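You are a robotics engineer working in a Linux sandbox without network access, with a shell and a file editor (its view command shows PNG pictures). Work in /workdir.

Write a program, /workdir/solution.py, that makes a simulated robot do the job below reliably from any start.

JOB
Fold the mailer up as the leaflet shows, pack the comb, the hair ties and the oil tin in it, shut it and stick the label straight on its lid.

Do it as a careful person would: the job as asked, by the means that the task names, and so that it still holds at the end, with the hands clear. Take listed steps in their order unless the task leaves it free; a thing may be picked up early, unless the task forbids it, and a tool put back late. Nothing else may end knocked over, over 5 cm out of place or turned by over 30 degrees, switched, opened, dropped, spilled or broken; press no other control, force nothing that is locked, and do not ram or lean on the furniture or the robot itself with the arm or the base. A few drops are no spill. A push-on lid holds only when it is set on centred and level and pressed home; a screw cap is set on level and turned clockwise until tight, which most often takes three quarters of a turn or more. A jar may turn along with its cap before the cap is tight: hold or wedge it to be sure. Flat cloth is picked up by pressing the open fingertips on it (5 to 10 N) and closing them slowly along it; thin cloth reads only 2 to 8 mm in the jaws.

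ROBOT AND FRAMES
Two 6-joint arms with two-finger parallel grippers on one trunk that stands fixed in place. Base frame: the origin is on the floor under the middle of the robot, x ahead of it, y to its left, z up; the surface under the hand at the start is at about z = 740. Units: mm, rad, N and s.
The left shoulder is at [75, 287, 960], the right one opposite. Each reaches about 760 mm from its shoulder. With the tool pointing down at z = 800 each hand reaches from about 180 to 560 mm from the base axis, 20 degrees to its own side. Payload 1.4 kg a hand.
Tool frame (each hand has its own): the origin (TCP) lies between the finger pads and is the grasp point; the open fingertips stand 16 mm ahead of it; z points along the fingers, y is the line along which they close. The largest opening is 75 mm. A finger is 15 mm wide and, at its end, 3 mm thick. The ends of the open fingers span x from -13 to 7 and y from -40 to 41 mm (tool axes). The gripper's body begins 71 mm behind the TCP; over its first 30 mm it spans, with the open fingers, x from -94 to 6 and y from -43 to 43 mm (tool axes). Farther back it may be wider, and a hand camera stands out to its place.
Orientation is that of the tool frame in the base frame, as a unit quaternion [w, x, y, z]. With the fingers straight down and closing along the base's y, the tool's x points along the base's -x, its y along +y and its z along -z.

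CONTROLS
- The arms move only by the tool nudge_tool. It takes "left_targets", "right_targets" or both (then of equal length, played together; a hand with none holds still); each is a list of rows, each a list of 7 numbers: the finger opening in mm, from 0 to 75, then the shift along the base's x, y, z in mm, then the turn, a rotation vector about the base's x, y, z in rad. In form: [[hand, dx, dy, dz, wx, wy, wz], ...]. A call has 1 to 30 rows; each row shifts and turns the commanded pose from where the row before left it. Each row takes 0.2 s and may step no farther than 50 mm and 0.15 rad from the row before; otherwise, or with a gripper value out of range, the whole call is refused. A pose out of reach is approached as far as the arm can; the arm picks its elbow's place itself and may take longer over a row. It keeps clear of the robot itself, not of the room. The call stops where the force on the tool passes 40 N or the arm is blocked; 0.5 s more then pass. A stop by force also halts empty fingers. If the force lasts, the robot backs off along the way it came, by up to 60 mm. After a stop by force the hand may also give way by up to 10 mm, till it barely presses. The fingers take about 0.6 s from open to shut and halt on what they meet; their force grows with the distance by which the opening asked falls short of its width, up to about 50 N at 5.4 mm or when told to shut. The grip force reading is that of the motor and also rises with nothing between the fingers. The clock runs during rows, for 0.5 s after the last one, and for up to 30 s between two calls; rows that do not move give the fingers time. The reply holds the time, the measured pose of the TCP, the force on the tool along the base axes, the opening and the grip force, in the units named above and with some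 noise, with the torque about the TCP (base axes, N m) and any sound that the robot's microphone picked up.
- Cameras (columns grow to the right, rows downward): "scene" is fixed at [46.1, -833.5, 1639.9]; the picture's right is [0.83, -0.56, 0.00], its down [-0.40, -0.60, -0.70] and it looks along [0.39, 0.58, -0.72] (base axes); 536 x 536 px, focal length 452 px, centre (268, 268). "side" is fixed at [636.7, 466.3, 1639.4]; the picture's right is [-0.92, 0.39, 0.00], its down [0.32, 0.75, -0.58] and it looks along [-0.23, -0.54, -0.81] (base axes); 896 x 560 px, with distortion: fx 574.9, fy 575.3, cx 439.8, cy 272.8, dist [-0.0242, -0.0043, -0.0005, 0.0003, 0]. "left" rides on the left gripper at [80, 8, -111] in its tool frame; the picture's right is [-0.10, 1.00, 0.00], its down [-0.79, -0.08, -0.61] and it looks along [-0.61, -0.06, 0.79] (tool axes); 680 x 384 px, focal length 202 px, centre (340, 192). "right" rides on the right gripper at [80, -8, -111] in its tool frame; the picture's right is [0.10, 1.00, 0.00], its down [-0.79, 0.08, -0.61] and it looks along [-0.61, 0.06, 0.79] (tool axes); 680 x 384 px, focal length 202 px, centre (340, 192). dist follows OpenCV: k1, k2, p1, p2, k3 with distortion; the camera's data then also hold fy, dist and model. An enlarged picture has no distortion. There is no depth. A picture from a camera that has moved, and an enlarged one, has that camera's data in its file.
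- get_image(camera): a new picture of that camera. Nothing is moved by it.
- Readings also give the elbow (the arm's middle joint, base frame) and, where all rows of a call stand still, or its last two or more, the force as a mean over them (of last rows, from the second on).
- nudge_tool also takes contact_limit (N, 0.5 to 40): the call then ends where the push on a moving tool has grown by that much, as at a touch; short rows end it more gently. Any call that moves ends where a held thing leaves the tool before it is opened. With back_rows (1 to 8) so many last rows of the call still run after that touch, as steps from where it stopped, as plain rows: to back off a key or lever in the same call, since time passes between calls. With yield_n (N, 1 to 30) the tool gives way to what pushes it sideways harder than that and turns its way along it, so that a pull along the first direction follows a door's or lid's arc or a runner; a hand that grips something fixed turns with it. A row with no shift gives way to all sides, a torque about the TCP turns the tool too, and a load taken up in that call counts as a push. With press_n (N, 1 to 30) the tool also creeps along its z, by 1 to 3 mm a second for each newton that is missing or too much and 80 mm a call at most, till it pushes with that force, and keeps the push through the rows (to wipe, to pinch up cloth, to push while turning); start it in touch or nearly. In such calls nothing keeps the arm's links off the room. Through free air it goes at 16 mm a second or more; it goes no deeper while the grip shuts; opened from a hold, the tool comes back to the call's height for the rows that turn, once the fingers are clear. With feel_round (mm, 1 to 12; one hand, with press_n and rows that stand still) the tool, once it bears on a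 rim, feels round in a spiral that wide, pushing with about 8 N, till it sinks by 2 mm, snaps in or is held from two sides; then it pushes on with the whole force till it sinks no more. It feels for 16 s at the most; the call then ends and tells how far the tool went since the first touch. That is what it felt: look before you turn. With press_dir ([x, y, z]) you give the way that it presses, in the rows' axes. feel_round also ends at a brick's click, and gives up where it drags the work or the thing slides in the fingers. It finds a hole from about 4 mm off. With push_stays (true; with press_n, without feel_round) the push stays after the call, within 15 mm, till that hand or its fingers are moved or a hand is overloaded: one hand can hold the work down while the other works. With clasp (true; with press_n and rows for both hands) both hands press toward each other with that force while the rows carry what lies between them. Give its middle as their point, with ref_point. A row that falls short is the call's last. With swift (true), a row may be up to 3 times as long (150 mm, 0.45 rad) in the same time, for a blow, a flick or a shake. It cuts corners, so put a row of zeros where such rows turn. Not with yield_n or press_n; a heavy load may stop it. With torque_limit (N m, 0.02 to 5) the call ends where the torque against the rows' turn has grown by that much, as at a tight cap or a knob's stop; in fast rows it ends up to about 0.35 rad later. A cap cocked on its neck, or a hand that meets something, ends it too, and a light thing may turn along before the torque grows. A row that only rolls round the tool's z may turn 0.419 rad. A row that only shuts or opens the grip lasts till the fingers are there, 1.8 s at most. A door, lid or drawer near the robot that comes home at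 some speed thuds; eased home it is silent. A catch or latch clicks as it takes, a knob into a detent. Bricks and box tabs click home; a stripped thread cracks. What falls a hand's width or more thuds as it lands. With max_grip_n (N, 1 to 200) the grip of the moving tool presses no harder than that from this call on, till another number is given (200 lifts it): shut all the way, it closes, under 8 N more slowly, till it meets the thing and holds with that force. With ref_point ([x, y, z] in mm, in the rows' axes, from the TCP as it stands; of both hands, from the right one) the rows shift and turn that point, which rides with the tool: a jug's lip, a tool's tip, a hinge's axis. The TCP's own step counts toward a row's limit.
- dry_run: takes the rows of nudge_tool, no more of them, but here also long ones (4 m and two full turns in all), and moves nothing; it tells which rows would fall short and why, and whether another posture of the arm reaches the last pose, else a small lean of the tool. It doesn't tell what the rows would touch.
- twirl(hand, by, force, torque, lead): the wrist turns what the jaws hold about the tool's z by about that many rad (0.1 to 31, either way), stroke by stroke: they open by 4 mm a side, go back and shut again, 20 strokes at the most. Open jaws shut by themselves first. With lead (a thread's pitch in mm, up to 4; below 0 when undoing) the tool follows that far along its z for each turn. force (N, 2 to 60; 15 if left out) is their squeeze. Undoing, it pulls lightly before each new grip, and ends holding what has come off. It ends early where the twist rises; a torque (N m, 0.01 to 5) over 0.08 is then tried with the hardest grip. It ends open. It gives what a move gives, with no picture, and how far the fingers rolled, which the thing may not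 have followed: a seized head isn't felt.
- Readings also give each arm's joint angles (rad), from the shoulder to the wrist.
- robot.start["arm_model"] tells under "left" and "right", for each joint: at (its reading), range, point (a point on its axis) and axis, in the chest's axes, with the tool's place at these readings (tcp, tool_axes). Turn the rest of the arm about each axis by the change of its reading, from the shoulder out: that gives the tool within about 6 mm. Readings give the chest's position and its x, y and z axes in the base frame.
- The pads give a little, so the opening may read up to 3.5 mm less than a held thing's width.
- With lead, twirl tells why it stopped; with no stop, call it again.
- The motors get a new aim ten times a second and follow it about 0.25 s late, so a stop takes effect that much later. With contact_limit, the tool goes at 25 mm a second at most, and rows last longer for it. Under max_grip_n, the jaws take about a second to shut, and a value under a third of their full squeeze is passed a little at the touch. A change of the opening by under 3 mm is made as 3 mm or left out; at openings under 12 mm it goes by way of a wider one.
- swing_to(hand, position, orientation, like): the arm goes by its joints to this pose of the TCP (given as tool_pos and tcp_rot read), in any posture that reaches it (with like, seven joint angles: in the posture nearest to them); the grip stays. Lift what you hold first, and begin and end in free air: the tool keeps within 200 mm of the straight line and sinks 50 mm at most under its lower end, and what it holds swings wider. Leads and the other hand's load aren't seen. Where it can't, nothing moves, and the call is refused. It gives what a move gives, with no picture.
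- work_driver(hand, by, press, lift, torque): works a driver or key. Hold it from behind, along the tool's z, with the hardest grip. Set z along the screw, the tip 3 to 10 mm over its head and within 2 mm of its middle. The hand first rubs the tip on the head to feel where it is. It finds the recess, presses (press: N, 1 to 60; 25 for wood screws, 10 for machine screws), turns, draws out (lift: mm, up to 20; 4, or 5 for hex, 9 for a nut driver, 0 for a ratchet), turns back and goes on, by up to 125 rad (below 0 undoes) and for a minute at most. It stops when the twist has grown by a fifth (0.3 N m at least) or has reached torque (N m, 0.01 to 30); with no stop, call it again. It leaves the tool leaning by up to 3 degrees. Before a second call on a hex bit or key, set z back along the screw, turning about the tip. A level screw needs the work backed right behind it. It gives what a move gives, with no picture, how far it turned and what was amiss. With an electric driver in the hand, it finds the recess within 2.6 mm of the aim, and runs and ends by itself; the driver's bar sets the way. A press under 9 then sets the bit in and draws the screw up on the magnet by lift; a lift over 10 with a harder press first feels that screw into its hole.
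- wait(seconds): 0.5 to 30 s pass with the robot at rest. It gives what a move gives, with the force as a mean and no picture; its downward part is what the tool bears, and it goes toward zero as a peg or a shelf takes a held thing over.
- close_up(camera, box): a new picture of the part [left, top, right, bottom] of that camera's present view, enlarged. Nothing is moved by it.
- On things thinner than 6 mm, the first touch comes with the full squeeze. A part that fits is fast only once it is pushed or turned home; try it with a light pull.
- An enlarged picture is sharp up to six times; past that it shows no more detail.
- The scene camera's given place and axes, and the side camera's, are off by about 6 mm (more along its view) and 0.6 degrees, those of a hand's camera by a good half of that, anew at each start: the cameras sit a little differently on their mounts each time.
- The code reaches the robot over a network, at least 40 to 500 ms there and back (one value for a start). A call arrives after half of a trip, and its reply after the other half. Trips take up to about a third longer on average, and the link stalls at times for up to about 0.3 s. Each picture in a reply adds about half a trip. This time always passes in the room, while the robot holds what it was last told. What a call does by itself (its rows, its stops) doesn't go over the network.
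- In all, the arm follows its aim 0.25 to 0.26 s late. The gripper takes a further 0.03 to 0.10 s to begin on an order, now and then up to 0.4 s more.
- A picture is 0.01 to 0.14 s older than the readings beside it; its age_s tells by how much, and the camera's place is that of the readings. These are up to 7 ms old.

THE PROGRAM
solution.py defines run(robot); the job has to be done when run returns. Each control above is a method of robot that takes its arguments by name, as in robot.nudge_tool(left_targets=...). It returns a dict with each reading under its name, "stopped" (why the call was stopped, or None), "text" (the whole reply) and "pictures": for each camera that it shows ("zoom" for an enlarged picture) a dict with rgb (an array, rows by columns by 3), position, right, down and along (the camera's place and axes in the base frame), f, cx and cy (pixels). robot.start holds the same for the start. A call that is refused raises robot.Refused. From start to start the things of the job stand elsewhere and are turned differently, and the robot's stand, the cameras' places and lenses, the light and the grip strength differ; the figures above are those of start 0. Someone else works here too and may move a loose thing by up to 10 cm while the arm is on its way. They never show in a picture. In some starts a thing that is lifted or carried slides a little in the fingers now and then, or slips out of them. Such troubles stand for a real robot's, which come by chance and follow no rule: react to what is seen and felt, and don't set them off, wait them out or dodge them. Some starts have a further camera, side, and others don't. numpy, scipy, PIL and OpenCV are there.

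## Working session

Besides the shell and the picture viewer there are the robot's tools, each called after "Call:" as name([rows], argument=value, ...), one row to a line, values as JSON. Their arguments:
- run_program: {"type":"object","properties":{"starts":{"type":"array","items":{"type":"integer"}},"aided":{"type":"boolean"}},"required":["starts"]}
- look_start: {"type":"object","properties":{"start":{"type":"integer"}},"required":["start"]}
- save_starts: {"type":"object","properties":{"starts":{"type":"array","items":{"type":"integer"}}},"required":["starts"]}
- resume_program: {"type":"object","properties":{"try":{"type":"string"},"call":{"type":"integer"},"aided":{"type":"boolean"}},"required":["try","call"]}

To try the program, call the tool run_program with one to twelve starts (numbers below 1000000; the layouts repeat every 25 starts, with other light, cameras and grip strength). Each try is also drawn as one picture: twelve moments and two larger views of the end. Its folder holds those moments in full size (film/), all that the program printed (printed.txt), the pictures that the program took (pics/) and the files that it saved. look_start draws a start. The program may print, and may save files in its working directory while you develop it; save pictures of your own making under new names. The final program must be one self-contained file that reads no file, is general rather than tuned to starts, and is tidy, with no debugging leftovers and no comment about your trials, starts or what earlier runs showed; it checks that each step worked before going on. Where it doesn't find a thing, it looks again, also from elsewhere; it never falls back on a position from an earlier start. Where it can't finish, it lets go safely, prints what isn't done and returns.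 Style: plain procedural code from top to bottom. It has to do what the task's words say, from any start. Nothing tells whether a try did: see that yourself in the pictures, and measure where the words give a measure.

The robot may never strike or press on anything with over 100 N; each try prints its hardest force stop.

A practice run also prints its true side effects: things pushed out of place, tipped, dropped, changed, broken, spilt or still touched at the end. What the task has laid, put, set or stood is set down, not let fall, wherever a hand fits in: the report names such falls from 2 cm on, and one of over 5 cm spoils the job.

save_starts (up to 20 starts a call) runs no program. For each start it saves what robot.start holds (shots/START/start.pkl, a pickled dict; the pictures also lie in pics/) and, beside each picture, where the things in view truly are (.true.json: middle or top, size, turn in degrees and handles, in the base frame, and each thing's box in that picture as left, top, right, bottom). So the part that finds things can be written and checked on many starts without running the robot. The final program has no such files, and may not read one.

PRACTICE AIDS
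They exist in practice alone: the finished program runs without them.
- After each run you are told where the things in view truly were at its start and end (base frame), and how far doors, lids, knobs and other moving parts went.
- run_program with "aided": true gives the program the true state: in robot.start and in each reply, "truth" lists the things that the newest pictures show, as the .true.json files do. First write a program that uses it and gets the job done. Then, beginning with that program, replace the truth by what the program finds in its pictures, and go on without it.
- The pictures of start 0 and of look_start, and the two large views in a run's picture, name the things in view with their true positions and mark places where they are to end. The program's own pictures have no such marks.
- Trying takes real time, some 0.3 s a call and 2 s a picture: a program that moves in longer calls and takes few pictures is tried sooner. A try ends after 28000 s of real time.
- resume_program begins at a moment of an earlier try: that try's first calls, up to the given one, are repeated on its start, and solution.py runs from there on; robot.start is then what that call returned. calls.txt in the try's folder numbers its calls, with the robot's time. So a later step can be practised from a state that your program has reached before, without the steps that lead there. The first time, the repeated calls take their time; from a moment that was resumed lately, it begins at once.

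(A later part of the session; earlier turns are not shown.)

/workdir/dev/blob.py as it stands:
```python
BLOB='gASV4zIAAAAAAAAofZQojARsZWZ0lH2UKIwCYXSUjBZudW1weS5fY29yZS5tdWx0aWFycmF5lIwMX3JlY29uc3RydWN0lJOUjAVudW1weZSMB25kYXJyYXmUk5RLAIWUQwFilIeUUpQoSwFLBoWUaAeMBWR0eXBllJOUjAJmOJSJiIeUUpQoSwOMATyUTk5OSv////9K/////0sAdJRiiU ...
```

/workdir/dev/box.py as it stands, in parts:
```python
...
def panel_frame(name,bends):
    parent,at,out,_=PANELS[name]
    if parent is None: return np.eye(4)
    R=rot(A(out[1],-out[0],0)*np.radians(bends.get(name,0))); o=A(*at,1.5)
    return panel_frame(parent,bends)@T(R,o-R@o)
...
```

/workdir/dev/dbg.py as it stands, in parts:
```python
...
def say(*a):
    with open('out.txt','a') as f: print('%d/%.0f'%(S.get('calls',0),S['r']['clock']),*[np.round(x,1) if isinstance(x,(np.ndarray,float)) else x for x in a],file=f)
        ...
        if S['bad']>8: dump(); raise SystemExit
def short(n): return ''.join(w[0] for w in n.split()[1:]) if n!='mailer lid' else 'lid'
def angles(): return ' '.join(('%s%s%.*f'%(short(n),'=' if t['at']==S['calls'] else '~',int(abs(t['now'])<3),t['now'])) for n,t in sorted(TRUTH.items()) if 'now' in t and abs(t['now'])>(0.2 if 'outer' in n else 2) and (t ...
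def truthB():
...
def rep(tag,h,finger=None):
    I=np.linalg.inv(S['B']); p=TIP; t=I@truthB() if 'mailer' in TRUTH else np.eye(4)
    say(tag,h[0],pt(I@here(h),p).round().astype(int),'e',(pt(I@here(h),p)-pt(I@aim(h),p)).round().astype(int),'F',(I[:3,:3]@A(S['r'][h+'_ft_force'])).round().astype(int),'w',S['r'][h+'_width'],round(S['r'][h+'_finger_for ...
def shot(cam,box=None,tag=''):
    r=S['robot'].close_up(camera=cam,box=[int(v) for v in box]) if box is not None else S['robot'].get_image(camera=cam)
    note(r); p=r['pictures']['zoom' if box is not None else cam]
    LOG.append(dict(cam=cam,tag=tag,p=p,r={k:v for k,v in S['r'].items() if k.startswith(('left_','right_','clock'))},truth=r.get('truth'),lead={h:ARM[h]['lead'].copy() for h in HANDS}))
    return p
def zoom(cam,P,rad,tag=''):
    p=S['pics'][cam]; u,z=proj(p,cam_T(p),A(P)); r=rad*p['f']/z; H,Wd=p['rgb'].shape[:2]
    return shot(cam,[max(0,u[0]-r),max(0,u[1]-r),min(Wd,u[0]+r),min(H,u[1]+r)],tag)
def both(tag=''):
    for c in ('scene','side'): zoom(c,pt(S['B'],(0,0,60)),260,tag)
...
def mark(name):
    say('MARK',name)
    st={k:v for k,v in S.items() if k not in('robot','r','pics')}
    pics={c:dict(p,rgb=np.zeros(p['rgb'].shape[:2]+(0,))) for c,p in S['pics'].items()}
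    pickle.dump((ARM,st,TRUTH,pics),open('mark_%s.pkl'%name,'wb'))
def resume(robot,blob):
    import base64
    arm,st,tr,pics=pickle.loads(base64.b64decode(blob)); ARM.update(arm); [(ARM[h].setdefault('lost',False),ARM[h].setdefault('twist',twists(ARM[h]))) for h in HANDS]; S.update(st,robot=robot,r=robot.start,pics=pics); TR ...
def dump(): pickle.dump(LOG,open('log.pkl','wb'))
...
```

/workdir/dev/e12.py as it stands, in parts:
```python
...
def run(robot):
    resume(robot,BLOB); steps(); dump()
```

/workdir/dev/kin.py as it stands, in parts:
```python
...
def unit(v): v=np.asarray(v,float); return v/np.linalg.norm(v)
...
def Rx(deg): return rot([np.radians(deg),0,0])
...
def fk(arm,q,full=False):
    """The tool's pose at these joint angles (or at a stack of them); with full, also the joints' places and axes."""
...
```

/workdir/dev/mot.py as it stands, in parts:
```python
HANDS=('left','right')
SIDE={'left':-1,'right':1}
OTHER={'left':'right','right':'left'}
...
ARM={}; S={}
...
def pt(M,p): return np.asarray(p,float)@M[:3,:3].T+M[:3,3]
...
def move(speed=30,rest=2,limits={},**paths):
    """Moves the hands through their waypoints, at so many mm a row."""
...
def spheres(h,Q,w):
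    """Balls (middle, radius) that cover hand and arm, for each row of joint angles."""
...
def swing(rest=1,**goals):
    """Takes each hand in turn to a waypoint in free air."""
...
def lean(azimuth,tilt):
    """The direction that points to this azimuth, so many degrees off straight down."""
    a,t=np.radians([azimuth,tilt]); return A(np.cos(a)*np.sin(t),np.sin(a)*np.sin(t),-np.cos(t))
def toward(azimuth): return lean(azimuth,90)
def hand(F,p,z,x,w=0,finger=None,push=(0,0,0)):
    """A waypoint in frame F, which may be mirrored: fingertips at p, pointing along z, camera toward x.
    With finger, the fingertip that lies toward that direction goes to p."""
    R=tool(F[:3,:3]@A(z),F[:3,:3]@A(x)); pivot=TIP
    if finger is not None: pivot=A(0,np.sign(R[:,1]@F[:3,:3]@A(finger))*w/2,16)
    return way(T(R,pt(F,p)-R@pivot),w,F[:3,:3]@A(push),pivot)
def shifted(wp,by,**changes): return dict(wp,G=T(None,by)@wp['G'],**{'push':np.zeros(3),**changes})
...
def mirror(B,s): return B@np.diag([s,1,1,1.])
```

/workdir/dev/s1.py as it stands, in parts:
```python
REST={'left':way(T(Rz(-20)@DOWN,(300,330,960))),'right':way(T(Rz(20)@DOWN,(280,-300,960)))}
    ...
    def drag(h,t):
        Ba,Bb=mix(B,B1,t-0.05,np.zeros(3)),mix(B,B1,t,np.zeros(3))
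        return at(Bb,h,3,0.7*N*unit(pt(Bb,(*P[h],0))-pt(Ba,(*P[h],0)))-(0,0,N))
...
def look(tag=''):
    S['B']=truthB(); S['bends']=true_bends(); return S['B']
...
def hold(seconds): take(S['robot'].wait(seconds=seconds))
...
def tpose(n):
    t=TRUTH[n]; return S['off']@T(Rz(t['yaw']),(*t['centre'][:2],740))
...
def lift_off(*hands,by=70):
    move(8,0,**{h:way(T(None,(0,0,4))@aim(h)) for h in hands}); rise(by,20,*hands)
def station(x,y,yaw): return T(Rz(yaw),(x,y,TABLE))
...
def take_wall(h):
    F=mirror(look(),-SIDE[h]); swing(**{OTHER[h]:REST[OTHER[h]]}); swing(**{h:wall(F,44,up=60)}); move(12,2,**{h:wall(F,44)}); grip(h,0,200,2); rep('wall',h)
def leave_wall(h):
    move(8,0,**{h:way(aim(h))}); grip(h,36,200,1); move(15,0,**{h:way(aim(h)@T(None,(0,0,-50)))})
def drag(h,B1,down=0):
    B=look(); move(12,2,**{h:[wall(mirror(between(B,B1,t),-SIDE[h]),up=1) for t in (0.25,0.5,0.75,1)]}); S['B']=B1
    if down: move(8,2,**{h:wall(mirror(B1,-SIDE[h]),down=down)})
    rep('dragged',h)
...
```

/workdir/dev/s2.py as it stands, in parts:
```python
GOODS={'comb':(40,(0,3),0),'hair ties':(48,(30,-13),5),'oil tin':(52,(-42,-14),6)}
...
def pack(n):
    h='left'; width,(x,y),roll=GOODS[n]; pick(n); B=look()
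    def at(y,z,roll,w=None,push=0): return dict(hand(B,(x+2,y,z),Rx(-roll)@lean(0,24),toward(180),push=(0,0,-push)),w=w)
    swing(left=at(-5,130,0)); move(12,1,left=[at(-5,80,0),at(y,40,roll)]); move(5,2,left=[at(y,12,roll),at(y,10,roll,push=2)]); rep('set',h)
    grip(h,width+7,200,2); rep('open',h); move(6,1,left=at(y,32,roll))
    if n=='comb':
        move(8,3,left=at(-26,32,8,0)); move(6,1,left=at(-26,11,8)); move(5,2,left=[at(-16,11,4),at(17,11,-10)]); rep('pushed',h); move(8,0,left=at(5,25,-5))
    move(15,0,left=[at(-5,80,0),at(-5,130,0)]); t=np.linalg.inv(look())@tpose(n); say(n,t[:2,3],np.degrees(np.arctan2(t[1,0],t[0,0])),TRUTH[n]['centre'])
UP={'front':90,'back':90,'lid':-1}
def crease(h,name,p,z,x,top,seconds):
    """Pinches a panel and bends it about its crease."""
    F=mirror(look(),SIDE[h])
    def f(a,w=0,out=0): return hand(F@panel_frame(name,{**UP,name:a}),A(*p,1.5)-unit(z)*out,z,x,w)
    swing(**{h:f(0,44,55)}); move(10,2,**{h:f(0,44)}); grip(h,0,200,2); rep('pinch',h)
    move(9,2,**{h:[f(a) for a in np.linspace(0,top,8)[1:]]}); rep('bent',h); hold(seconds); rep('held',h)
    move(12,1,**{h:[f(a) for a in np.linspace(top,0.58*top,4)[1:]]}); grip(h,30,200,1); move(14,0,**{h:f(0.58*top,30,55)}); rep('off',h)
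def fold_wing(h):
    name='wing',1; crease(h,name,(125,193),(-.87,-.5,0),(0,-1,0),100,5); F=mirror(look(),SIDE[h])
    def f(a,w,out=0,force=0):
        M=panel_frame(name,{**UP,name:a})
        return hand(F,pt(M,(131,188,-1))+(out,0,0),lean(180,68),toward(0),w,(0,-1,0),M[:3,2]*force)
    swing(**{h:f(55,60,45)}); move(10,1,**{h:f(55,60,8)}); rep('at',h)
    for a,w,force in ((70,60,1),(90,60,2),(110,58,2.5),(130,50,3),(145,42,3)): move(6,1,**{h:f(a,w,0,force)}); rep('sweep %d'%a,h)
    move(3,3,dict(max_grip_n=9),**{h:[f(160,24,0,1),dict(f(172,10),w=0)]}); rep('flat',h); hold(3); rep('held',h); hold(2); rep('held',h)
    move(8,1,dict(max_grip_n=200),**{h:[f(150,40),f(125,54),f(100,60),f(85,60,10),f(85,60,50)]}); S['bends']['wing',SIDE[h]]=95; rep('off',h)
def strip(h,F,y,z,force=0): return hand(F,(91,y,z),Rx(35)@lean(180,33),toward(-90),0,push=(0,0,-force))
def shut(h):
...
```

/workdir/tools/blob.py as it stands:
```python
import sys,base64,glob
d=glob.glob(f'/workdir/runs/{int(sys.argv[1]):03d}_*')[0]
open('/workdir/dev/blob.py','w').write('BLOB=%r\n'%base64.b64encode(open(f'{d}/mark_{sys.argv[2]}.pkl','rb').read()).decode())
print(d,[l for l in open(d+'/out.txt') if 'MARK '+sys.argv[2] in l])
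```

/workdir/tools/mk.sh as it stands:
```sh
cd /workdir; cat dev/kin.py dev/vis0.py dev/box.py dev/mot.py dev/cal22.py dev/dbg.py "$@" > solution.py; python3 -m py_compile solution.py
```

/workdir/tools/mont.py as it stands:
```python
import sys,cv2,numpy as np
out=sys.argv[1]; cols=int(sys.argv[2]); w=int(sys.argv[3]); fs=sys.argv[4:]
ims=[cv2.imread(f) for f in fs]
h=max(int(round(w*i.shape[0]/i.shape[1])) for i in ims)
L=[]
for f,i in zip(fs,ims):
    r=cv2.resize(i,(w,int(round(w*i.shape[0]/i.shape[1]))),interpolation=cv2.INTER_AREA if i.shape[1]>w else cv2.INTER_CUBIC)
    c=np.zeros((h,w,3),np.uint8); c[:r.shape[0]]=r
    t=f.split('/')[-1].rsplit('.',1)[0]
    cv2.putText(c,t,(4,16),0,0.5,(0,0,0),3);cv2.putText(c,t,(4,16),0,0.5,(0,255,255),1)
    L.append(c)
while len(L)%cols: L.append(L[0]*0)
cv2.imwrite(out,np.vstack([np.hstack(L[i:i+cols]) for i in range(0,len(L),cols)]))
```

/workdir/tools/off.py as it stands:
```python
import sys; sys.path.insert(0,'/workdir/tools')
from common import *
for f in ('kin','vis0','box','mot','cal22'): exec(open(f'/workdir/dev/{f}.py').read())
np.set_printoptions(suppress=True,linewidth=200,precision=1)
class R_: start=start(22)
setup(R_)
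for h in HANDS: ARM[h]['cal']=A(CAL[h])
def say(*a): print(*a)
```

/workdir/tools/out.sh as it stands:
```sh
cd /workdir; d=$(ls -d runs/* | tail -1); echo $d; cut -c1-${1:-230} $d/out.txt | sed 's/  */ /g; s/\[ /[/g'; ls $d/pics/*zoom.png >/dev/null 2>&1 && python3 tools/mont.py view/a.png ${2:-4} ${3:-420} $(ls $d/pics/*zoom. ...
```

```bash
cd /workdir; cat > dev/e13.py <<'E'
def steps():
    take_wall('right'); drag('right',station(360,40,-42)); leave_wall('right'); swing(right=REST['right'])
    for n in GOODS: pack(n)
    swing(left=REST['left']); zoom('side',pt(S['B'],(0,0,30)),130); mark('P')
    take_wall('left'); drag('left',station(365,70,-90),14); fold_wing('right'); leave_wall('left'); mark('W')
    take_wall('right'); drag('right',station(365,-60,-85),14); fold_wing('left'); both(); mark('W2')
    drag('right',station(393,-38,-55),14); crease('left','flap',(55,274),(-.57,-.82,0),(1,-1,0),88,6); S['bends']['flap']=50; mark('F')
    swing(left=REST['left']); leave_wall('right'); shut('left'); swing(**REST); both()
def run(robot):
    resume(robot,BLOB); steps(); dump()
E
sed -i "s/^def angles(): return ' '.join((/def angles(): return ' '.join((/; s/if 'now' in t and abs(t\['now'\])>(0.2 if 'outer' in n else 2)/if 'now' in t and not (S.get('late') and abs(t['now']-90)<5 and re.search('ear|er wall|top',n)) and abs(t['now'])>(0.2 if 'outer' in n else 2)/" dev/dbg.py
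sed -i "s/resume(robot,BLOB);/resume(robot,BLOB); S['late']=1;/" dev/e13.py
sed -i "s/def short(n): return/def short(n): return/" dev/dbg.py
python3 tools/blob.py 59 K; tools/mk.sh dev/blob.py dev/s1.py dev/s2.py dev/e13.py
```

```text
/workdir/runs/059_start22 ['283/726 MARK K\n']
```

Call:
resume_program(try="059_start22", call=283, aided=true)

```text
start 22: the program ran to its end; ended at 1140 s after 145 calls; force stops 0; side effects: none; picture: runs/060_start22/film.png
truly, at the start (base frame, mm): mailer middle [313.0, -4.0, 741.0], turned -68.0 degrees; comb middle [619.0, 320.0, 748.0], turned 14.0 degrees; mailer inside top [317.0, -2.0, 743.0], turned -68.0 degrees; hair ties middle [435.0, 397.0, 748.0], turned 43.0 degrees; oil tin middle [360.0, 240.0, 749.0], turned -49.0 degrees; label middle [412.0, -304.0, 815.0], turned -96.0 degrees; mailer front wall middle [228.0, -37.0, 741.0], turned to 0.0 degrees (shut 90.0, open 0.0); mailer left inner wall middle [239.0, 184.0, 741.0], turned to 0.0 degrees (shut 90.0, open 0.0); mailer left back ear middle [352.0, 142.0, 741.0], turned to 0.0 degrees (shut 90.0, open 0.0); mailer left wall top middle [252.0, 152.0, 741.0], turned to 0.0 degrees (shut 90.0, open 0.0); mailer right front ear middle [274.0, -149.0, 741.0], turned to -0.0 degrees (shut 90.0, open 0.0); mailer left outer wall middle [265.0, 118.0, 741.0], turned to -0.0 degrees (shut 90.0, open 0.0); mailer left front ear middle [185.0, 76.0, 741.0], turned to -0.0 degrees (shut 90.0, open 0.0); mailer right outer wall middle [362.0, -125.0, 741.0], turned to -0.0 degrees (shut 90.0, open 0.0); mailer left lid wing middle [442.0, 167.0, 741.0], turned to 0.0 degrees (shut 90.0, open 0.0); mailer back wall middle [399.0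, 30.0, 741.0], turned to -0.0 degrees (shut 90.0, open 0.0)
truly, at the end (base frame, mm): mailer middle [418.0, -41.0, 741.0], turned -70.0 degrees; comb middle [450.0, -24.0, 751.0], turned -70.0 degrees; hair ties middle [412.0, -68.0, 751.0], turned -70.0 degrees; oil tin middle [386.0, -6.0, 752.0], turned -164.0 degrees; label middle [412.0, -304.0, 815.0], turned -96.0 degrees; label feeder middle [454.0, -308.0, 777.0], turned -96.0 degrees; mailer tuck flap middle [356.0, -63.0, 866.0], turned to 43.9 degrees (shut 90.0, open 0.0); mailer right lid wing middle [442.0, -120.0, 820.0], turned to 101.3 degrees (shut 90.0, open 0.0); mailer right wall top middle [450.0, -131.0, 806.0], turned to 92.1 degrees (shut 90.0, open 0.0); mailer right outer wall middle [451.0, -134.0, 774.0], turned to 89.6 degrees (shut 90.0, open 0.0); mailer right inner wall middle [449.0, -127.0, 774.0], turned to 87.3 degrees (shut 90.0, open 0.0); mailer front wall middle [363.0, -61.0, 774.0], turned to 90.9 degrees (shut 90.0, open 0.0); mailer left wall top middle [385.0, 48.0, 806.0], turned to 92.4 degrees (shut 90.0, open 0.0); mailer left lid wing middle [386.0, 35.0, 820.0], turned to 101.2 degrees (shut 90.0, open 0.0); mailer lid middle [427.0, -38.0, 839.0], turned to 54.6 degrees (shut 90.0, open 0.0); mailer left outer wall middle [384.0, 52.0, 774.0], turned to 89.6 degrees (shut 90.0, open 0.0)
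truly, parts that move: mailer front wall turns from 90 (shut) to 0 (open) degrees: 0 at the start, 0 to 91.2 on the way, 90.9 at the end; mailer left inner wall turns from 90 (shut) to 0 (open) degrees: 0 at the start, 0 to 111.1 on the way, 86.8 at the end; mailer left back ear turns from 90 (shut) to 0 (open) degrees: 0 at the start, 0 to 90.1 on the way, 89.5 at the end; mailer left wall top turns from 90 (shut) to 0 (open) degrees: 0 at the start, 0 to 99.8 on the way, 92.4 at the end; mailer right front ear turns from 90 (shut) to 0 (open) degrees: -0 at the start, -0 to -0 on the way, -0 at the end; mailer left outer wall turns from 90 (shut) to 0 (open) degrees: -0 at the start, -0 to 90.4 on the way, 89.6 at the end; mailer left front ear turns from 90 (shut) to 0 (open) degrees: -0 at the start, -0 to 90.1 on the way, 89.5 at the end; mailer right outer wall turns from 90 (shut) to 0 (open) degrees: -0 at the start, -0 to 90.4 on the way, 89.6 at the end
```

```bash
cd /workdir; tools/out.sh 200 3 500
```

```text
runs/060_start22
286/734 wall r [58 -61 42] e [0 0 0] F [1 0 6] w 2.5 57 o [0 1 2] B [0 1 -1] bw=89 fw=89
287/737 dragged r [57 -63 41] e [-1 -3 -1] F [-1 -3 0] w 2.5 57 o [1 1 2] B [3 0 -1] bw=89 fw=89
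295/757 got comb l [-201 425 7] e [0 1 0] F [1 1 0] w 39.1 14 o [-1 -1 0] B [4 -1 -1] fw=89
299/770 set l [-2 1 7] e [-4 -2 -3] F [-1 0 6] w 39.1 14 o [-1 -2 0] B [0 0 0] bw=89 fw=89
300/772 open l [-4 1 5] e [-6 -2 -5] F [0 1 3] w 47.0 0 o [-1 -2 0] B [0 0 0] bw=89 fw=89
304/781 pushed l [2 15 10] e [0 -2 -1] F [-1 0 2] w 0.0 41 o [-1 -2 0] B [-1 2 0] bw=89 fw=89
306/784 comb [-4.3 37.6] -0.0 [380.0, 61.0, 751.0]
311/804 got hair ties l [-351 331 7] e [1 1 0] F [0 -1 1] w 47.2 11 o [-2 -4 0] B [0 0 0] fw=89
315/818 set l [29 -16 9] e [-3 -3 -1] F [0 -1 6] w 47.2 11 o [-2 -4 0] B [0 0 0] bw=89 fw=89
316/821 open l [30 -15 10] e [-2 -2 0] F [0 0 0] w 55.1 0 o [-2 -4 0] B [1 4 0] bw=89 fw=89
318/825 hair ties [23.1 -13.8] -0.0 [367.0, 7.0, 751.0]
322/838 TEXT ["left hand out of reach, approached as far as the arm can: row 1 (row 1: the arm would meet the robot's body; short by 4.0 mm and 0.017 rad)"]
326/846 got oil tin l [-399 215 9] e [-1 1 2] F [0 1 3] w 51.3 12 o [-3 -5 0] B [0 0 0] fw=89
332/862 set l [-41 -16 12] e [-1 -2 2] F [-2 -1 8] w 51.3 12 o [-2 -5 0] B [0 0 0] bw=89 fw=89
333/865 open l [-40 -17 14] e [0 -3 4] F [-1 0 1] w 58.9 0 o [-2 -5 0] B [-1 2 0] bw=89 fw=88
335/869 oil tin [-43.7 -14.7] -94.0 [319.0, 55.0, 752.0]
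337/875 MARK P
340/884 wall l [-57 -62 41] e [1 -1 -1] F [0 0 5] w 2.5 58 o [-2 -5 0] B [0 0 0] bw=90 fw=89
342/889 dragged l [-58 -64 40] e [0 -3 -2] F [-1 -2 15] w 2.5 57 o [2 -5 0] B [-1 -1 0] bw=90 fw=89
345/897 pinch r [125 60 134] e [0 0 -1] F [1 -1 3] w 2.2 57 o [0 -4 -2] B [0 0 0] fw=89
346/904 bent r [80 23 136] e [-1 0 0] F [3 -1 -1] w 2.2 57 o [0 -3 -2] B [0 0 0] fw=89 rlw=100
347/910 held r [80 23 135] e [-1 0 -1] F [4 0 -1] w 2.2 56 o [0 -3 -2] B [0 0 0] fw=89 rlw=100
350/915 off r [130 -9 169] e [-3 3 4] F [-1 2 0] w 30.1 0 o [0 -4 -2] B [1 -1 0] bw=90 fw=89 rlw=58
352/922 at r [123 54 130] e [1 -1 -2] F [0 0 1] w 60.1 0 o [0 -3 -2] B [0 1 0] fw=89 rlw=58
353/924 sweep 70 r [105 46 129] e [0 -4 -2] F [1 2 -2] w 60.1 0 o [0 -3 -2] B [0 1 0] fw=89 rlw=74
354/925 sweep 90 r [89 45 132] e [-1 -1 1] F [1 2 -1] w 60.1 0 o [0 -3 -2] B [0 1 0] fw=89 rlw=92
355/927 sweep 110 r [72 49 134] e [-2 2 2] F [1 -3 1] w 57.2 0 o [0 -3 -2] B [0 1 0] fw=89 lid=-2.7 rlw=113
356/929 sweep 130 r [61 56 134] e [0 6 3] F [2 -3 1] w 49.3 0 o [0 -3 -2] B [0 1 0] fw=89 lid=-4 rlw=131
357/930 sweep 145 r [54 64 134] e [1 10 3] F [3 -4 1] w 41.8 0 o [0 -3 -2] B [0 1 0] fw=89 lid=-5 rlw=146
358/933 flat r [45 60 131] e [1 3 1] F [1 -3 1] w 15.5 0 o [0 -3 -2] B [0 1 0] fw=89 rlw=167
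359/936 held r [45 59 130] e [1 2 0] F [3 -4 2] w 8.8 9 o [0 -3 -2] B [0 1 0] fw=89 rlw=172
360/939 held r [45 59 131] e [1 3 0] F [3 -4 2] w 8.8 8 o [0 -3 -2] B [0 1 0] fw=89 rlw=172
361/943 off r [145 49 131] e [1 2 0] F [0 0 -1] w 60.5 0 o [0 -3 -2] B [0 1 0] fw=89 rlw=102
364/948 MARK W
368/961 wall r [60 -61 41] e [2 -1 -1] F [-1 0 4] w 2.5 57 o [-1 0 2] B [0 1 -1] bw=89 fw=89 rlw=102
370/967 dragged r [63 -64 40] e [5 -4 -2] F [1 -1 16] w 2.5 58 o [-1 0 2] B [1 -3 -1] bw=89 fw=89 rlw=102
373/974 pinch l [-124 59 135] e [1 -1 -1] F [-1 1 1] w 2.2 57 o [5 -4 -2] B [0 0 0] fw=89 rlw=102
374/981 bent l [-79 24 136] e [2 1 -1] F [-3 2 -1] w 2.2 57 o [5 -3 -2] B [0 1 -1] fw=89 llw=100
375/987 held l [-79 23 136] e [2 0 -1] F [-2 0 -1] w 2.2 57 o [5 -3 -2] B [0 1 0] fw=89 llw=100
378/992 off l [-130 -9 168] e [3 2 4] F [1 2 0] w 30.1 0 o [4 -3 -1] B [0 0 0] bw=90 fw=89 llw=57 rlw=102
380/1000 at l [-121 55 132] e [1 -1 1] F [0 0 2] w 60.1 0 o [4 -3 -1] B [0 0 0] fw=89 llw=57 rlw=101
381/1002 sweep 70 l [-103 46 131] e [1 -4 -1] F [-1 1 0] w 60.1 0 o [4 -3 -1] B [0 1 0] fw=89 llw=74 rlw=101
382/1003 sweep 90 l [-89 44 131] e [1 -2 -1] F [-2 1 1] w 60.1 0 o [4 -3 -1] B [0 1 0] fw=89 llw=92
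383/1006 sweep 110 l [-72 50 133] e [2 2 2] F [-3 -2 0] w 57.2 0 o [4 -2 -1] B [0 1 0] fw=89 llw=113 lid=-2.4
384/1008 sweep 130 l [-60 57 133] e [1 8 2] F [-2 -4 -1] w 49.3 1 o [4 -2 -1] B [0 1 0] fw=89 llw=134 lid=-4
385/1009 sweep 145 l [-53 64 134] e [0 10 3] F [-3 -3 1] w 42.5 0 o [4 -2 -1] B [0 1 0] fw=89 llw=148 lid=-4 rlw=101
386/1011 flat l [-44 57 131] e [0 1 0] F [-3 -3 1] w 15.1 1 o [4 -2 -1] B [0 1 0] bw=89 fw=89 llw=166
387/1015 held l [-44 57 131] e [1 1 0] F [-5 -3 2] w 8.3 32 o [4 -2 -1] B [0 1 0] bw=89 fw=89 llw=172
388/1017 held l [-43 57 131] e [1 1 0] F [-5 -3 1] w 8.3 32 o [4 -2 -1] B [0 1 0] bw=89 fw=89 llw=172
389/1021 off l [-143 47 130] e [1 1 -1] F [2 0 -2] w 61.0 0 o [4 -2 -1] B [0 1 0] fw=89 llw=102 rlw=101
391/1021 MARK W2
393/1027 dragged r [60 -64 40] e [2 -4 -2] F [-1 -1 16] w 2.5 57 o [1 0 -1] B [-1 -2 -1] fw=90 llw=102 rlw=101
396/1036 pinch l [-56 61 214] e [-1 -1 -2] F [-1 1 1] w 2.2 57 o [2 -3 -2] B [0 0 0] bw=89 fw=90 llw=102 rlw=101
397/1043 TEXT ['the right forearm leant on something, up to 5 N']
397/1043 bent l [-59 23 182] e [-4 -2 -1] F [-1 -1 2] w 2.2 57 o [2 -3 -3] B [0 1 0] fw=89 llw=102 lid=3 rlw=101 tf=85
398/1049 held l [-59 24 182] e [-4 -2 -1] F [0 -1 1] w 2.2 58 o [2 -3 -3] B [0 1 0] fw=89 llw=102 lid=3 rlw=101 tf=85
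399/1052 TEXT ['the right forearm leant on something, up to 22 N']
400/1053 TEXT ['the right forearm leant on something, up to 21 N']
401/1055 off l [-81 -3 236] e [5 -2 3] F [1 -1 -1] w 30.2 0 o [3 8 -3] B [2 13 0] bw=90 fw=88 llw=102 lid=5 rlw=101 tf=55
401/1055 MARK F
408/1075 anchor r [92 -34 66] e [1 -2 -2] F [0 -1 15] w 0.0 43 o [0 1 1] B [0 0 0] bw=90 fw=89 rlw=101 tf=49
410/1081 at l [-25 60 188] e [0 0 1] F [3 3 1] w 59.2 0 o [0 -2 -2] B [0 0 0] bw=90 fw=89 llw=101 rlw=101 tf=49
411/1085 shut 18 64 l [-23 22 179] e [2 2 5] F [2 2 2] w 56.3 0 o [0 -2 -2] B [0 0 0] fw=89 llw=101 lid=16 rlw=101 tf=62
412/1088 shut 34 76 l [-23 -11 155] e [2 -2 4] F [2 -1 3] w 53.5 0 o [0 -2 -2] B [0 0 0] fw=89 llw=101 lid=35 rlw=101 tf=70
413/1092 shut 46 95 l [-24 -25 128] e [1 -4 0] F [-1 -2 4] w 50.8 1 o [0 -2 -2] B [0 0 0] fw=89 llw=101 lid=50 rlw=101 tf=85
414/1095 shut 52 116 l [-24 -8 123] e [1 13 8] F [0 -3 3] w 40.1 1 o [1 0 -3] B [9 18 -10] fw=89 llw=101 lid=52 rlw=101 tf=94
415/1097 shut 60 118 l [-25 -14 115] e [0 13 11] F [0 -2 4] w 40.1 0 o [1 0 -3] B [9 18 -10] fw=89 llw=101 lid=58 rlw=101 tf=95
416/1099 shut 68 114 l [-25 -18 101] e [0 15 11] F [0 -2 4] w 37.3 0 o [1 1 -3] B [11 21 -12] fw=90 llw=101 lid=66 rlw=101 tf=89
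416/1099 MARK in
417/1102 shut 72 102 l [-26 -40 85] e [-1 5 2] F [0 1 0] w 52.6 0 o [1 1 -3] B [11 21 -12] fw=90 llw=101 lid=75 rlw=101 tf=55
418/1104 shut 82 95 l [-26 -51 67] e [-1 5 1] F [0 1 4] w 68.9 1 o [1 1 -3] B [11 21 -12] fw=90 llw=101 lid=82 rlw=111 tf=55
420/1110 home l [-28 -53 52] e [-3 5 1] F [0 -1 13] w 73.4 2 o [2 0 0] B [13 19 -13] fw=91 llw=101 lid=87 rlw=101 tf=41
421/1118 held l [-29 -53 51] e [-4 5 -1] F [1 -1 12] w 73.4 3 o [3 0 1] B [13 19 -13] fw=91 llw=101 lid=87 rlw=101 tf=38
423/1121 off l [-22 -58 129] e [3 1 3] F [-1 0 -2] w 72.9 0 o [3 1 2] B [13 19 -13] fw=91 llw=101 lid=55 rlw=101 tf=44
424/1130 later l [-25 -58 128] e [0 0 3] F [-1 0 -1] w 72.9 0 o [4 2 3] B [13 19 -13] fw=91 llw=101 lid=55 rlw=101 tf=44
```

View /workdir/view/a.png

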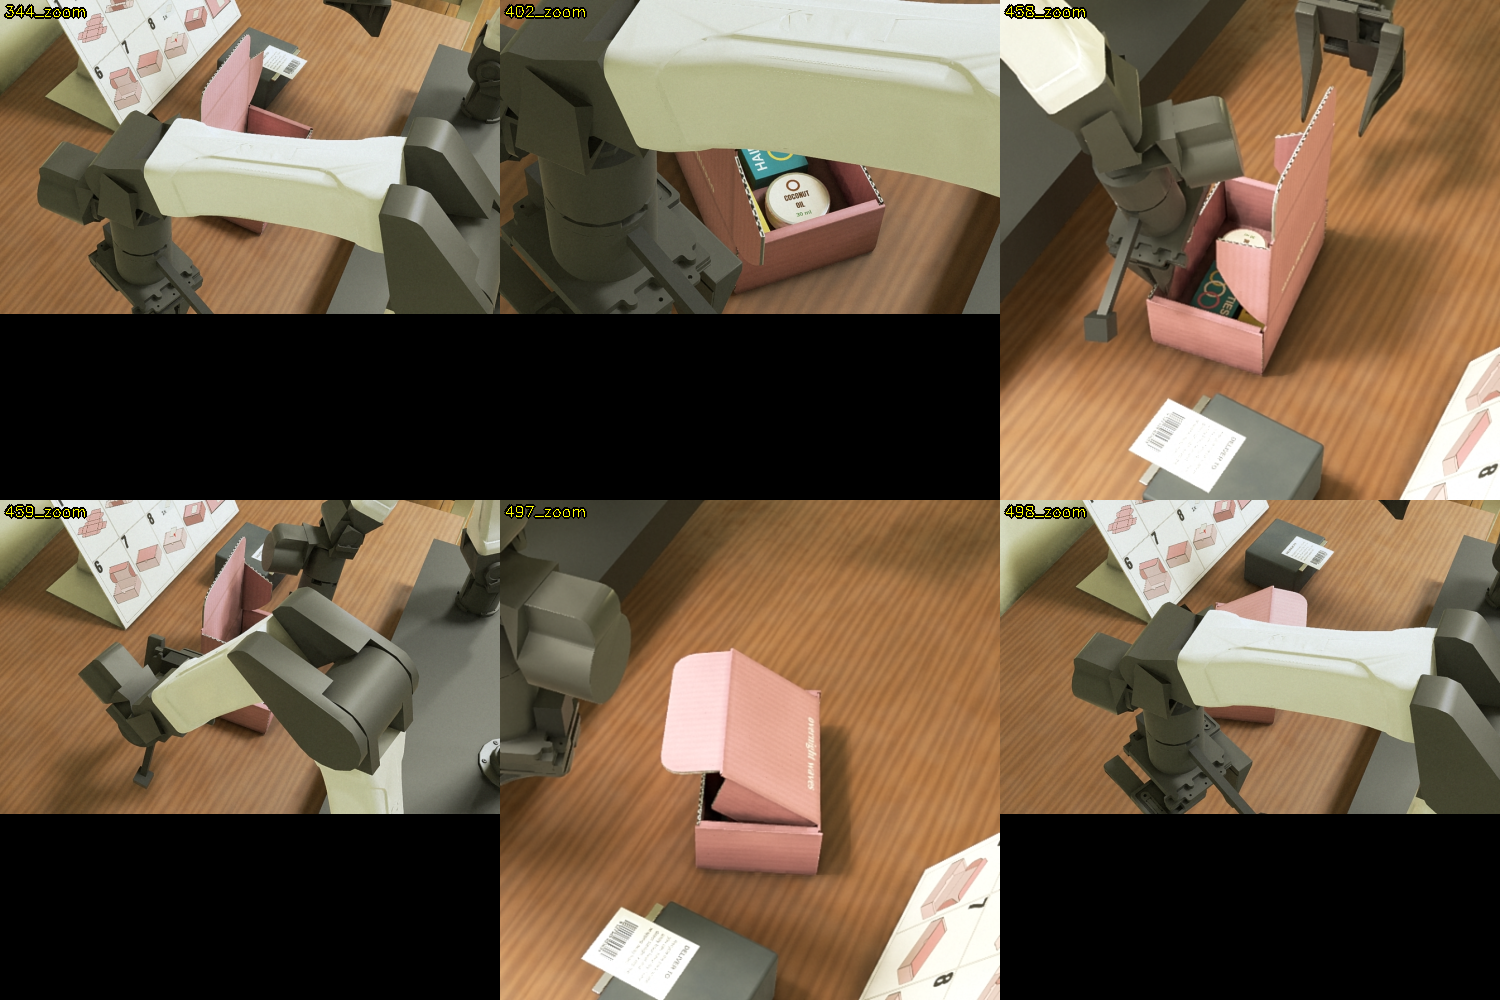

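```bash
cd /workdir; ls runs/060_start22/film
```

```text
00_626s.png
01_661s.png
02_696s.png
03_733s.png
04_774s.png
05_816s.png
06_910s.png
07_959s.png
08_1011s.png
09_1065s.png
10_1130s.png
11_1140s.png
```

```bash
cd /workdir/tools; cat > t20.py <<'E'
from mock import *
arm,st,tr,pics=pickle.load(open('/workdir/runs/060_start22/mark_F.pkl','rb')); ARM.update(arm)
I=np.linalg.inv(st['B'])
C,r=spheres('left',ARM['left']['q'][None],30); D,s=spheres('right',ARM['right']['q'][None],3)
d=np.linalg.norm(C[0][:,None]-D[0][None],axis=-1)-r[:,None]-s[None]
for k in np.argsort(d.ravel())[:5]:
    i,j=divmod(k,len(s)); print(round(d[i,j]),i,j,pt(I,C[0,i]),pt(I,D[0,j]))
for h in HANDS:
    M,P,X=fk(ARM[h],ARM[h]['q'],True); print(h,np.degrees(ARM[h]['q']),pt(I,P),P)
E
python3 t20.py; cd ..; python3 tools/mont.py view/a.png 2 600 runs/060_start22/film/08* runs/060_start22/film/09*; grep -n "leant" -r runs/*/out.txt | cut -c1-150 | head
```

```text
97 4 23 [-73. -71. 317.] [ 85. -89. 315.]
99 9 23 [-73. -98. 286.] [ 85. -89. 315.]
101 4 22 [-73. -71. 317.] [  80. -123.  340.]
102 9 22 [-73. -98. 286.] [  80. -123.  340.]
104 4 24 [-73. -71. 317.] [ 91. -56. 290.]
left [ 67.   1. 120.  15. 134. -28.] [[-465.  -85.  179.]
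 [-446.  -89.  220.]
 [-439.  -90.  484.]
 [-203. -134.  407.]
 [-125. -148.  380.]
 [-132. -122.  334.]] [[  60.  300.  919.]
 [  68.  282.  960.]
 [  71.  275. 1224.]
 [ 166.   55. 1147.]
 [ 198.  -18. 1120.]
 [ 216.    3. 1074.]]
right [ 23.  33. 106.  45.  68. -99.] [[  32. -420.  179.]
 [  36. -401.  220.]
 [  62. -260.  442.]
 [  99.  -58.  297.]
 [ 106.  -24.  220.]
 [  85.  -63.  190.]] [[  60. -300.  919.]
 [  78. -292.  960.]
 [ 209. -235. 1182.]
 [ 398. -153. 1037.]
 [ 430. -140.  960.]
 [ 386. -144.  930.]]
runs/040_start22/out.txt:4:71/195 TEXT ['right hand out of reach, approached as far as the arm can: row 2 (row 2: the arm would meet the other arm; sh
runs/043_start22/out.txt:20:98/270 TEXT ['the left forearm leant on something, up to 5 N']
runs/043_start22/out.txt:25:99/273 TEXT ['the left forearm leant on something, up to 16 N']
runs/043_start22/out.txt:27:100/275 TEXT ['the left forearm leant on something, up to 11 N']
runs/043_start22/out.txt:29:101/277 TEXT ['the left forearm leant on something, up to 10 N']
runs/060_start22/out.txt:54:397/1043 TEXT ['the right forearm leant on something, up to 5 N']
runs/060_start22/out.txt:57:399/1052 TEXT ['the right forearm leant on something, up to 22 N']
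runs/060_start22/out.txt:58:400/1053 TEXT ['the right forearm leant on something, up to 21 N']
```

```bash
cd /workdir; python3 - <<'E'
s=open('dev/s2.py').read()
i=s.index('def strip(')
s=s[:i]+'''def strip(F,z,force=0,out=0): return hand(F,(91+out,-14,z),Rx(35)@lean(180,33),toward(-90),0,push=(0,0,-force))
def pin(o):
    F=mirror(look(),SIDE[o])
    swing(**{o:strip(F,110,0,10)}); move(8,2,**{o:strip(F,76)}); move(3,2,**{o:[strip(F,70,1),strip(F,68,22)]}); rep('anchor',o)
def shut(h):
    o=OTHER[h]; F=mirror(look(),SIDE[h])
    def f(lid,flap,b,a,over,off,force,down=0):
        bends={**UP,'lid':lid,'flap':flap}; L=panel_frame('lid',bends); M=panel_frame('flap',bends)
        rear=pt(L,(5,238.6-a,-over)); front=pt(M,(5,238.6+b,-off)); y=unit(rear-front)
        return hand(F,front,np.cross(y,(1,0,0))*.8-(.6,0,0),(1,0,0),min(75,np.linalg.norm(rear-front)),-y,M[:3,2]*force-(0,0,down))
    swing(**{h:shifted(f(0,52,38,10,22,8,0),(0,0,40))}); move(10,1,**{h:f(0,52,38,10,22,4,0)}); rep('at',h)
    for k in ((15,64,38,15,16,0,1.2),(26,80,38,22,12,0,2.8),(34,98,38,28,8,0,4.2),(38,113,38,30,6,0,5)): move(4,2,**{h:f(*k)}); rep('shut %d %d'%k[:2],h)
    hold(4)
    for k in ((52,114,38,30,4,0,4.6),(61,114,38,30,2,0,4.6),(67,112,38,30,0,0,4.4)): move(4,2,**{h:f(*k)}); rep('shut %d %d'%k[:2],h)
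    mark('in')
    for k in ((72,102,30,30,0,14,0,1),(80,95,30,30,0,30,0,2)): move(4,2,**{h:f(*k)}); rep('shut %d %d'%k[:2],h)
    G=mirror(S['B'],SIDE[o]); move(8,0,**{o:[strip(G,70),strip(G,110,0,30)]})
    move(4,2,**{h:[f(90,90,30,30,0,34,0,3),f(90,90,30,30,0,34,0,12)]}); rep('home',h); hold(8); rep('held',h)
    lift_off(h); rep('off',h); hold(8); rep('later',h)
'''
s=s.replace("move(3,3,dict(max_grip_n=9),**{h:[f(160,24,0,1),dict(f(172,10),w=0)]}); rep('flat',h); hold(3); rep('held',h); hold(2); rep('held',h)","move(3,3,**{h:f(162,22,0,1)}); rep('flat',h); hold(7); rep('held',h)").replace("move(8,1,dict(max_grip_n=200),","move(8,1,")
s=s.replace("(130,50,3),(145,42,3)","(130,50,2.5),(145,38,2)")
open('dev/s2.py','w').write(s)
E
cat > dev/e13.py <<'E'
def steps():
    swing(left=REST['left']); drag('right',station(393,-30,-55)); leave_wall('right'); pin('right'); crease('left','flap',(55,274),(-.57,-.82,0),(1,-1,0),88,6); S['bends']['flap']=50; mark('F')
    shut('left'); swing(**REST); both(); mark('S')
def run(robot):
    resume(robot,BLOB); S['late']=1; steps(); dump()
E
python3 tools/blob.py 60 W2; tools/mk.sh dev/blob.py dev/s1.py dev/s2.py dev/e13.py
```

```text
/workdir/runs/060_start22 ['391/1021 MARK W2\n']
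```

Call:
resume_program(try="060_start22", call=391, aided=true)

```text
start 22: the program ran to its end; ended at 1153 s after 39 calls; force stops 0; side effects: none; picture: runs/061_start22/film.png
truly, at the start (base frame, mm): mailer middle [313.0, -4.0, 741.0], turned -68.0 degrees; comb middle [619.0, 320.0, 748.0], turned 14.0 degrees; mailer inside top [317.0, -2.0, 743.0], turned -68.0 degrees; hair ties middle [435.0, 397.0, 748.0], turned 43.0 degrees; oil tin middle [360.0, 240.0, 749.0], turned -49.0 degrees; label middle [412.0, -304.0, 815.0], turned -96.0 degrees; mailer front wall middle [228.0, -37.0, 741.0], turned to 0.0 degrees (shut 90.0, open 0.0); mailer left inner wall middle [239.0, 184.0, 741.0], turned to 0.0 degrees (shut 90.0, open 0.0); mailer left back ear middle [352.0, 142.0, 741.0], turned to 0.0 degrees (shut 90.0, open 0.0); mailer left wall top middle [252.0, 152.0, 741.0], turned to 0.0 degrees (shut 90.0, open 0.0); mailer right front ear middle [274.0, -149.0, 741.0], turned to -0.0 degrees (shut 90.0, open 0.0); mailer left outer wall middle [265.0, 118.0, 741.0], turned to -0.0 degrees (shut 90.0, open 0.0); mailer left front ear middle [185.0, 76.0, 741.0], turned to -0.0 degrees (shut 90.0, open 0.0); mailer right outer wall middle [362.0, -125.0, 741.0], turned to -0.0 degrees (shut 90.0, open 0.0); mailer left lid wing middle [442.0, 167.0, 741.0], turned to 0.0 degrees (shut 90.0, open 0.0); mailer back wall middle [399.0, 30.0, 741.0], turned to -0.0 degrees (shut 90.0, open 0.0)
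truly, at the end (base frame, mm): mailer middle [389.0, -34.0, 741.0], turned -62.0 degrees; comb middle [417.0, -13.0, 751.0], turned -61.0 degrees; hair ties middle [387.0, -62.0, 751.0], turned -61.0 degrees; oil tin middle [352.0, -4.0, 752.0], turned -154.0 degrees; label middle [412.0, -304.0, 815.0], turned -96.0 degrees; label feeder middle [454.0, -308.0, 777.0], turned -96.0 degrees; mailer right wall top middle [434.0, -118.0, 806.0], turned to 94.1 degrees (shut 90.0, open 0.0); mailer right outer wall middle [436.0, -121.0, 774.0], turned to 89.6 degrees (shut 90.0, open 0.0); mailer front wall middle [337.0, -63.0, 774.0], turned to 89.2 degrees (shut 90.0, open 0.0); mailer right lid wing middle [429.0, -106.0, 780.0], turned to 101.0 degrees (shut 90.0, open 0.0); mailer right inner wall middle [433.0, -115.0, 774.0], turned to 85.2 degrees (shut 90.0, open 0.0); mailer tuck flap middle [339.0, -61.0, 773.0], turned to 88.5 degrees (shut 90.0, open 0.0); mailer left wall top middle [344.0, 49.0, 806.0], turned to 92.2 degrees (shut 90.0, open 0.0); mailer left outer wall middle [342.0, 52.0, 774.0], turned to 89.6 degrees (shut 90.0, open 0.0); mailer lid middle [389.0, -34.0, 804.0], turned to 91.1 degrees (shut 90.0, open 0.0); mailer left inner wall middle [346.0, 46.0, 774.0], turned to 87.1 degrees (shut 90.0, open 0.0)
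truly, parts that move: mailer front wall turns from 90 (shut) to 0 (open) degrees: 0 at the start, 0 to 89.7 on the way, 89.2 at the end; mailer left inner wall turns from 90 (shut) to 0 (open) degrees: 0 at the start, 0 to 87.1 on the way, 87.1 at the end; mailer left back ear turns from 90 (shut) to 0 (open) degrees: 0 at the start, 0 to 0 on the way, 0 at the end; mailer left wall top turns from 90 (shut) to 0 (open) degrees: 0 at the start, 0 to 93.3 on the way, 92.2 at the end; mailer right front ear turns from 90 (shut) to 0 (open) degrees: -0 at the start, -0 to -0 on the way, -0 at the end; mailer left outer wall turns from 90 (shut) to 0 (open) degrees: -0 at the start, -0 to 89.6 on the way, 89.6 at the end; mailer left front ear turns from 90 (shut) to 0 (open) degrees: -0 at the start, -0 to -0 on the way, -0 at the end; mailer right outer wall turns from 90 (shut) to 0 (open) degrees: -0 at the start, -0 to 90.4 on the way, 89.6 at the end
```

```bash
cd /workdir; tools/out.sh 200 3 500
```

```text
runs/061_start22
393/1029 dragged r [59 -64 41] e [1 -3 -2] F [-1 -3 0] w 2.5 57 o [0 -1 1] B [-1 -1 -1] bw=89 fw=90 rlw=101
399/1043 anchor r [94 -16 66] e [3 -2 -2] F [1 -2 26] w 0.0 38 o [0 1 3] B [0 0 0] bw=89 fw=90 rlw=101
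402/1052 pinch l [-55 61 215] e [0 0 -2] F [1 1 7] w 2.2 57 o [3 -2 -3] B [0 0 0] bw=89 fw=90 llw=102 rlw=101
403/1058 bent l [-56 22 183] e [-1 -3 0] F [-1 -1 2] w 2.2 57 o [4 -2 -2] B [0 0 0] fw=90 llw=102 lid=2.3 rlw=101 tf=86
404/1065 held l [-57 22 182] e [-2 -3 0] F [-1 -1 1] w 2.2 57 o [3 -2 -2] B [0 0 0] fw=90 llw=102 lid=2.3 rlw=101 tf=86
407/1070 off l [-83 -2 232] e [4 -1 -1] F [0 0 -1] w 30.1 0 o [3 -1 -2] B [0 1 0] bw=90 fw=90 llw=102 rlw=101 tf=49
407/1070 MARK F
409/1078 at l [-4 56 191] e [1 -2 1] F [4 3 0] w 63.2 0 o [3 -2 -3] B [0 0 0] bw=90 fw=90 llw=102 rlw=101 tf=50
410/1082 shut 15 64 l [-4 22 180] e [1 1 3] F [2 2 3] w 60.1 0 o [3 -2 -3] B [0 0 0] bw=91 fw=90 llw=101 lid=13 rlw=101 tf=66
411/1086 shut 26 80 l [-4 -1 161] e [1 -2 3] F [3 2 4] w 60.1 1 o [3 -2 -3] B [0 0 0] fw=90 llw=101 lid=26 rlw=101 tf=79
412/1088 shut 34 98 l [-6 -1 141] e [-1 7 1] F [2 -2 2] w 52.4 1 o [3 -2 -3] B [0 0 0] fw=90 llw=101 lid=24 rlw=101 tf=111
413/1091 shut 38 113 l [-6 -6 135] e [-1 3 4] F [-2 -3 6] w 45.0 1 o [3 -1 -2] B [0 0 0] fw=90 llw=101 lid=31 rlw=101 tf=115
415/1099 shut 52 114 l [-5 -17 117] e [0 6 6] F [-1 -3 3] w 45.2 2 o [3 0 -2] B [1 3 -2] fw=90 llw=101 lid=47 rlw=101 tf=115
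416/1100 STOPPED stopped in row 1 (left hand): the held thing left the tool; the commanded pose is now the measured one
417/1108 shut 61 114 l [-5 -20 106] e [0 10 8] F [0 -3 3] w 42.1 1 o [2 2 -2] B [2 8 -4] fw=90 llw=101 lid=56 rlw=101 tf=114
418/1110 shut 67 112 l [-5 -22 98] e [0 11 10] F [-1 -3 4] w 40.5 1 o [3 2 -2] B [2 8 -4] fw=90 llw=101 lid=62 rlw=101 tf=115
418/1110 MARK in
419/1114 shut 72 102 l [-3 -34 93] e [3 10 9] F [-1 1 2] w 52.2 1 o [3 2 -2] B [2 8 -4] fw=89 llw=101 lid=65 rlw=101 tf=104
420/1116 shut 80 95 l [-4 -48 74] e [1 8 3] F [0 1 3] w 67.9 0 o [2 2 -2] B [2 8 -4] fw=89 llw=101 lid=77 rlw=101 tf=100
422/1122 home l [-10 -53 47] e [-5 5 -6] F [3 -1 10] w 71.3 3 o [1 -3 -3] B [1 8 -5] fw=89 llw=101 lid=91 rlw=101 tf=88
423/1131 held l [-12 -52 46] e [-7 6 -7] F [1 0 10] w 71.3 3 o [2 -1 -1] B [1 8 -5] fw=89 llw=101 lid=91 rlw=101 tf=88
425/1134 off l [-1 -57 130] e [4 2 4] F [0 0 -1] w 70.9 0 o [2 -1 -1] B [-1 6 -5] fw=89 llw=101 lid=91 rlw=101 tf=88
426/1142 later l [-4 -56 130] e [1 3 4] F [-1 -1 -2] w 70.9 0 o [3 -1 0] B [-1 6 -5] fw=89 llw=101 lid=91 rlw=101 tf=88
430/1152 MARK S
```

```bash
cd /workdir
cat > dev/e13.py <<'E'
def steps():
    L=tpose('label'); say(TRUTH['label'],TRUTH['label feeder'],{k:v for k,v in TRUTH.items() if 'goal' in k or 'place' in k or 'top' in v})
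    zoom('scene',pt(L,(0,0,70)),70); zoom('side',pt(L,(0,0,70)),70)
    swing(right=hand(L,(0,-75,95),lean(90,65),toward(-90),40)); shot('right',[190,40,490,300])
    swing(right=hand(L,(0,-45,130),lean(90,45),toward(-90),75)); shot('right',[190,40,490,300])
    swing(right=REST['right']); zoom('side',(640,-300,850),170); zoom('scene',(640,-300,850),170)
def run(robot):
    resume(robot,BLOB); S['late']=1; steps(); dump()
E
python3 tools/blob.py 61 S; tools/mk.sh dev/blob.py dev/s1.py dev/s2.py dev/e13.py
```

```text
/workdir/runs/061_start22 ['430/1152 MARK S\n']
```

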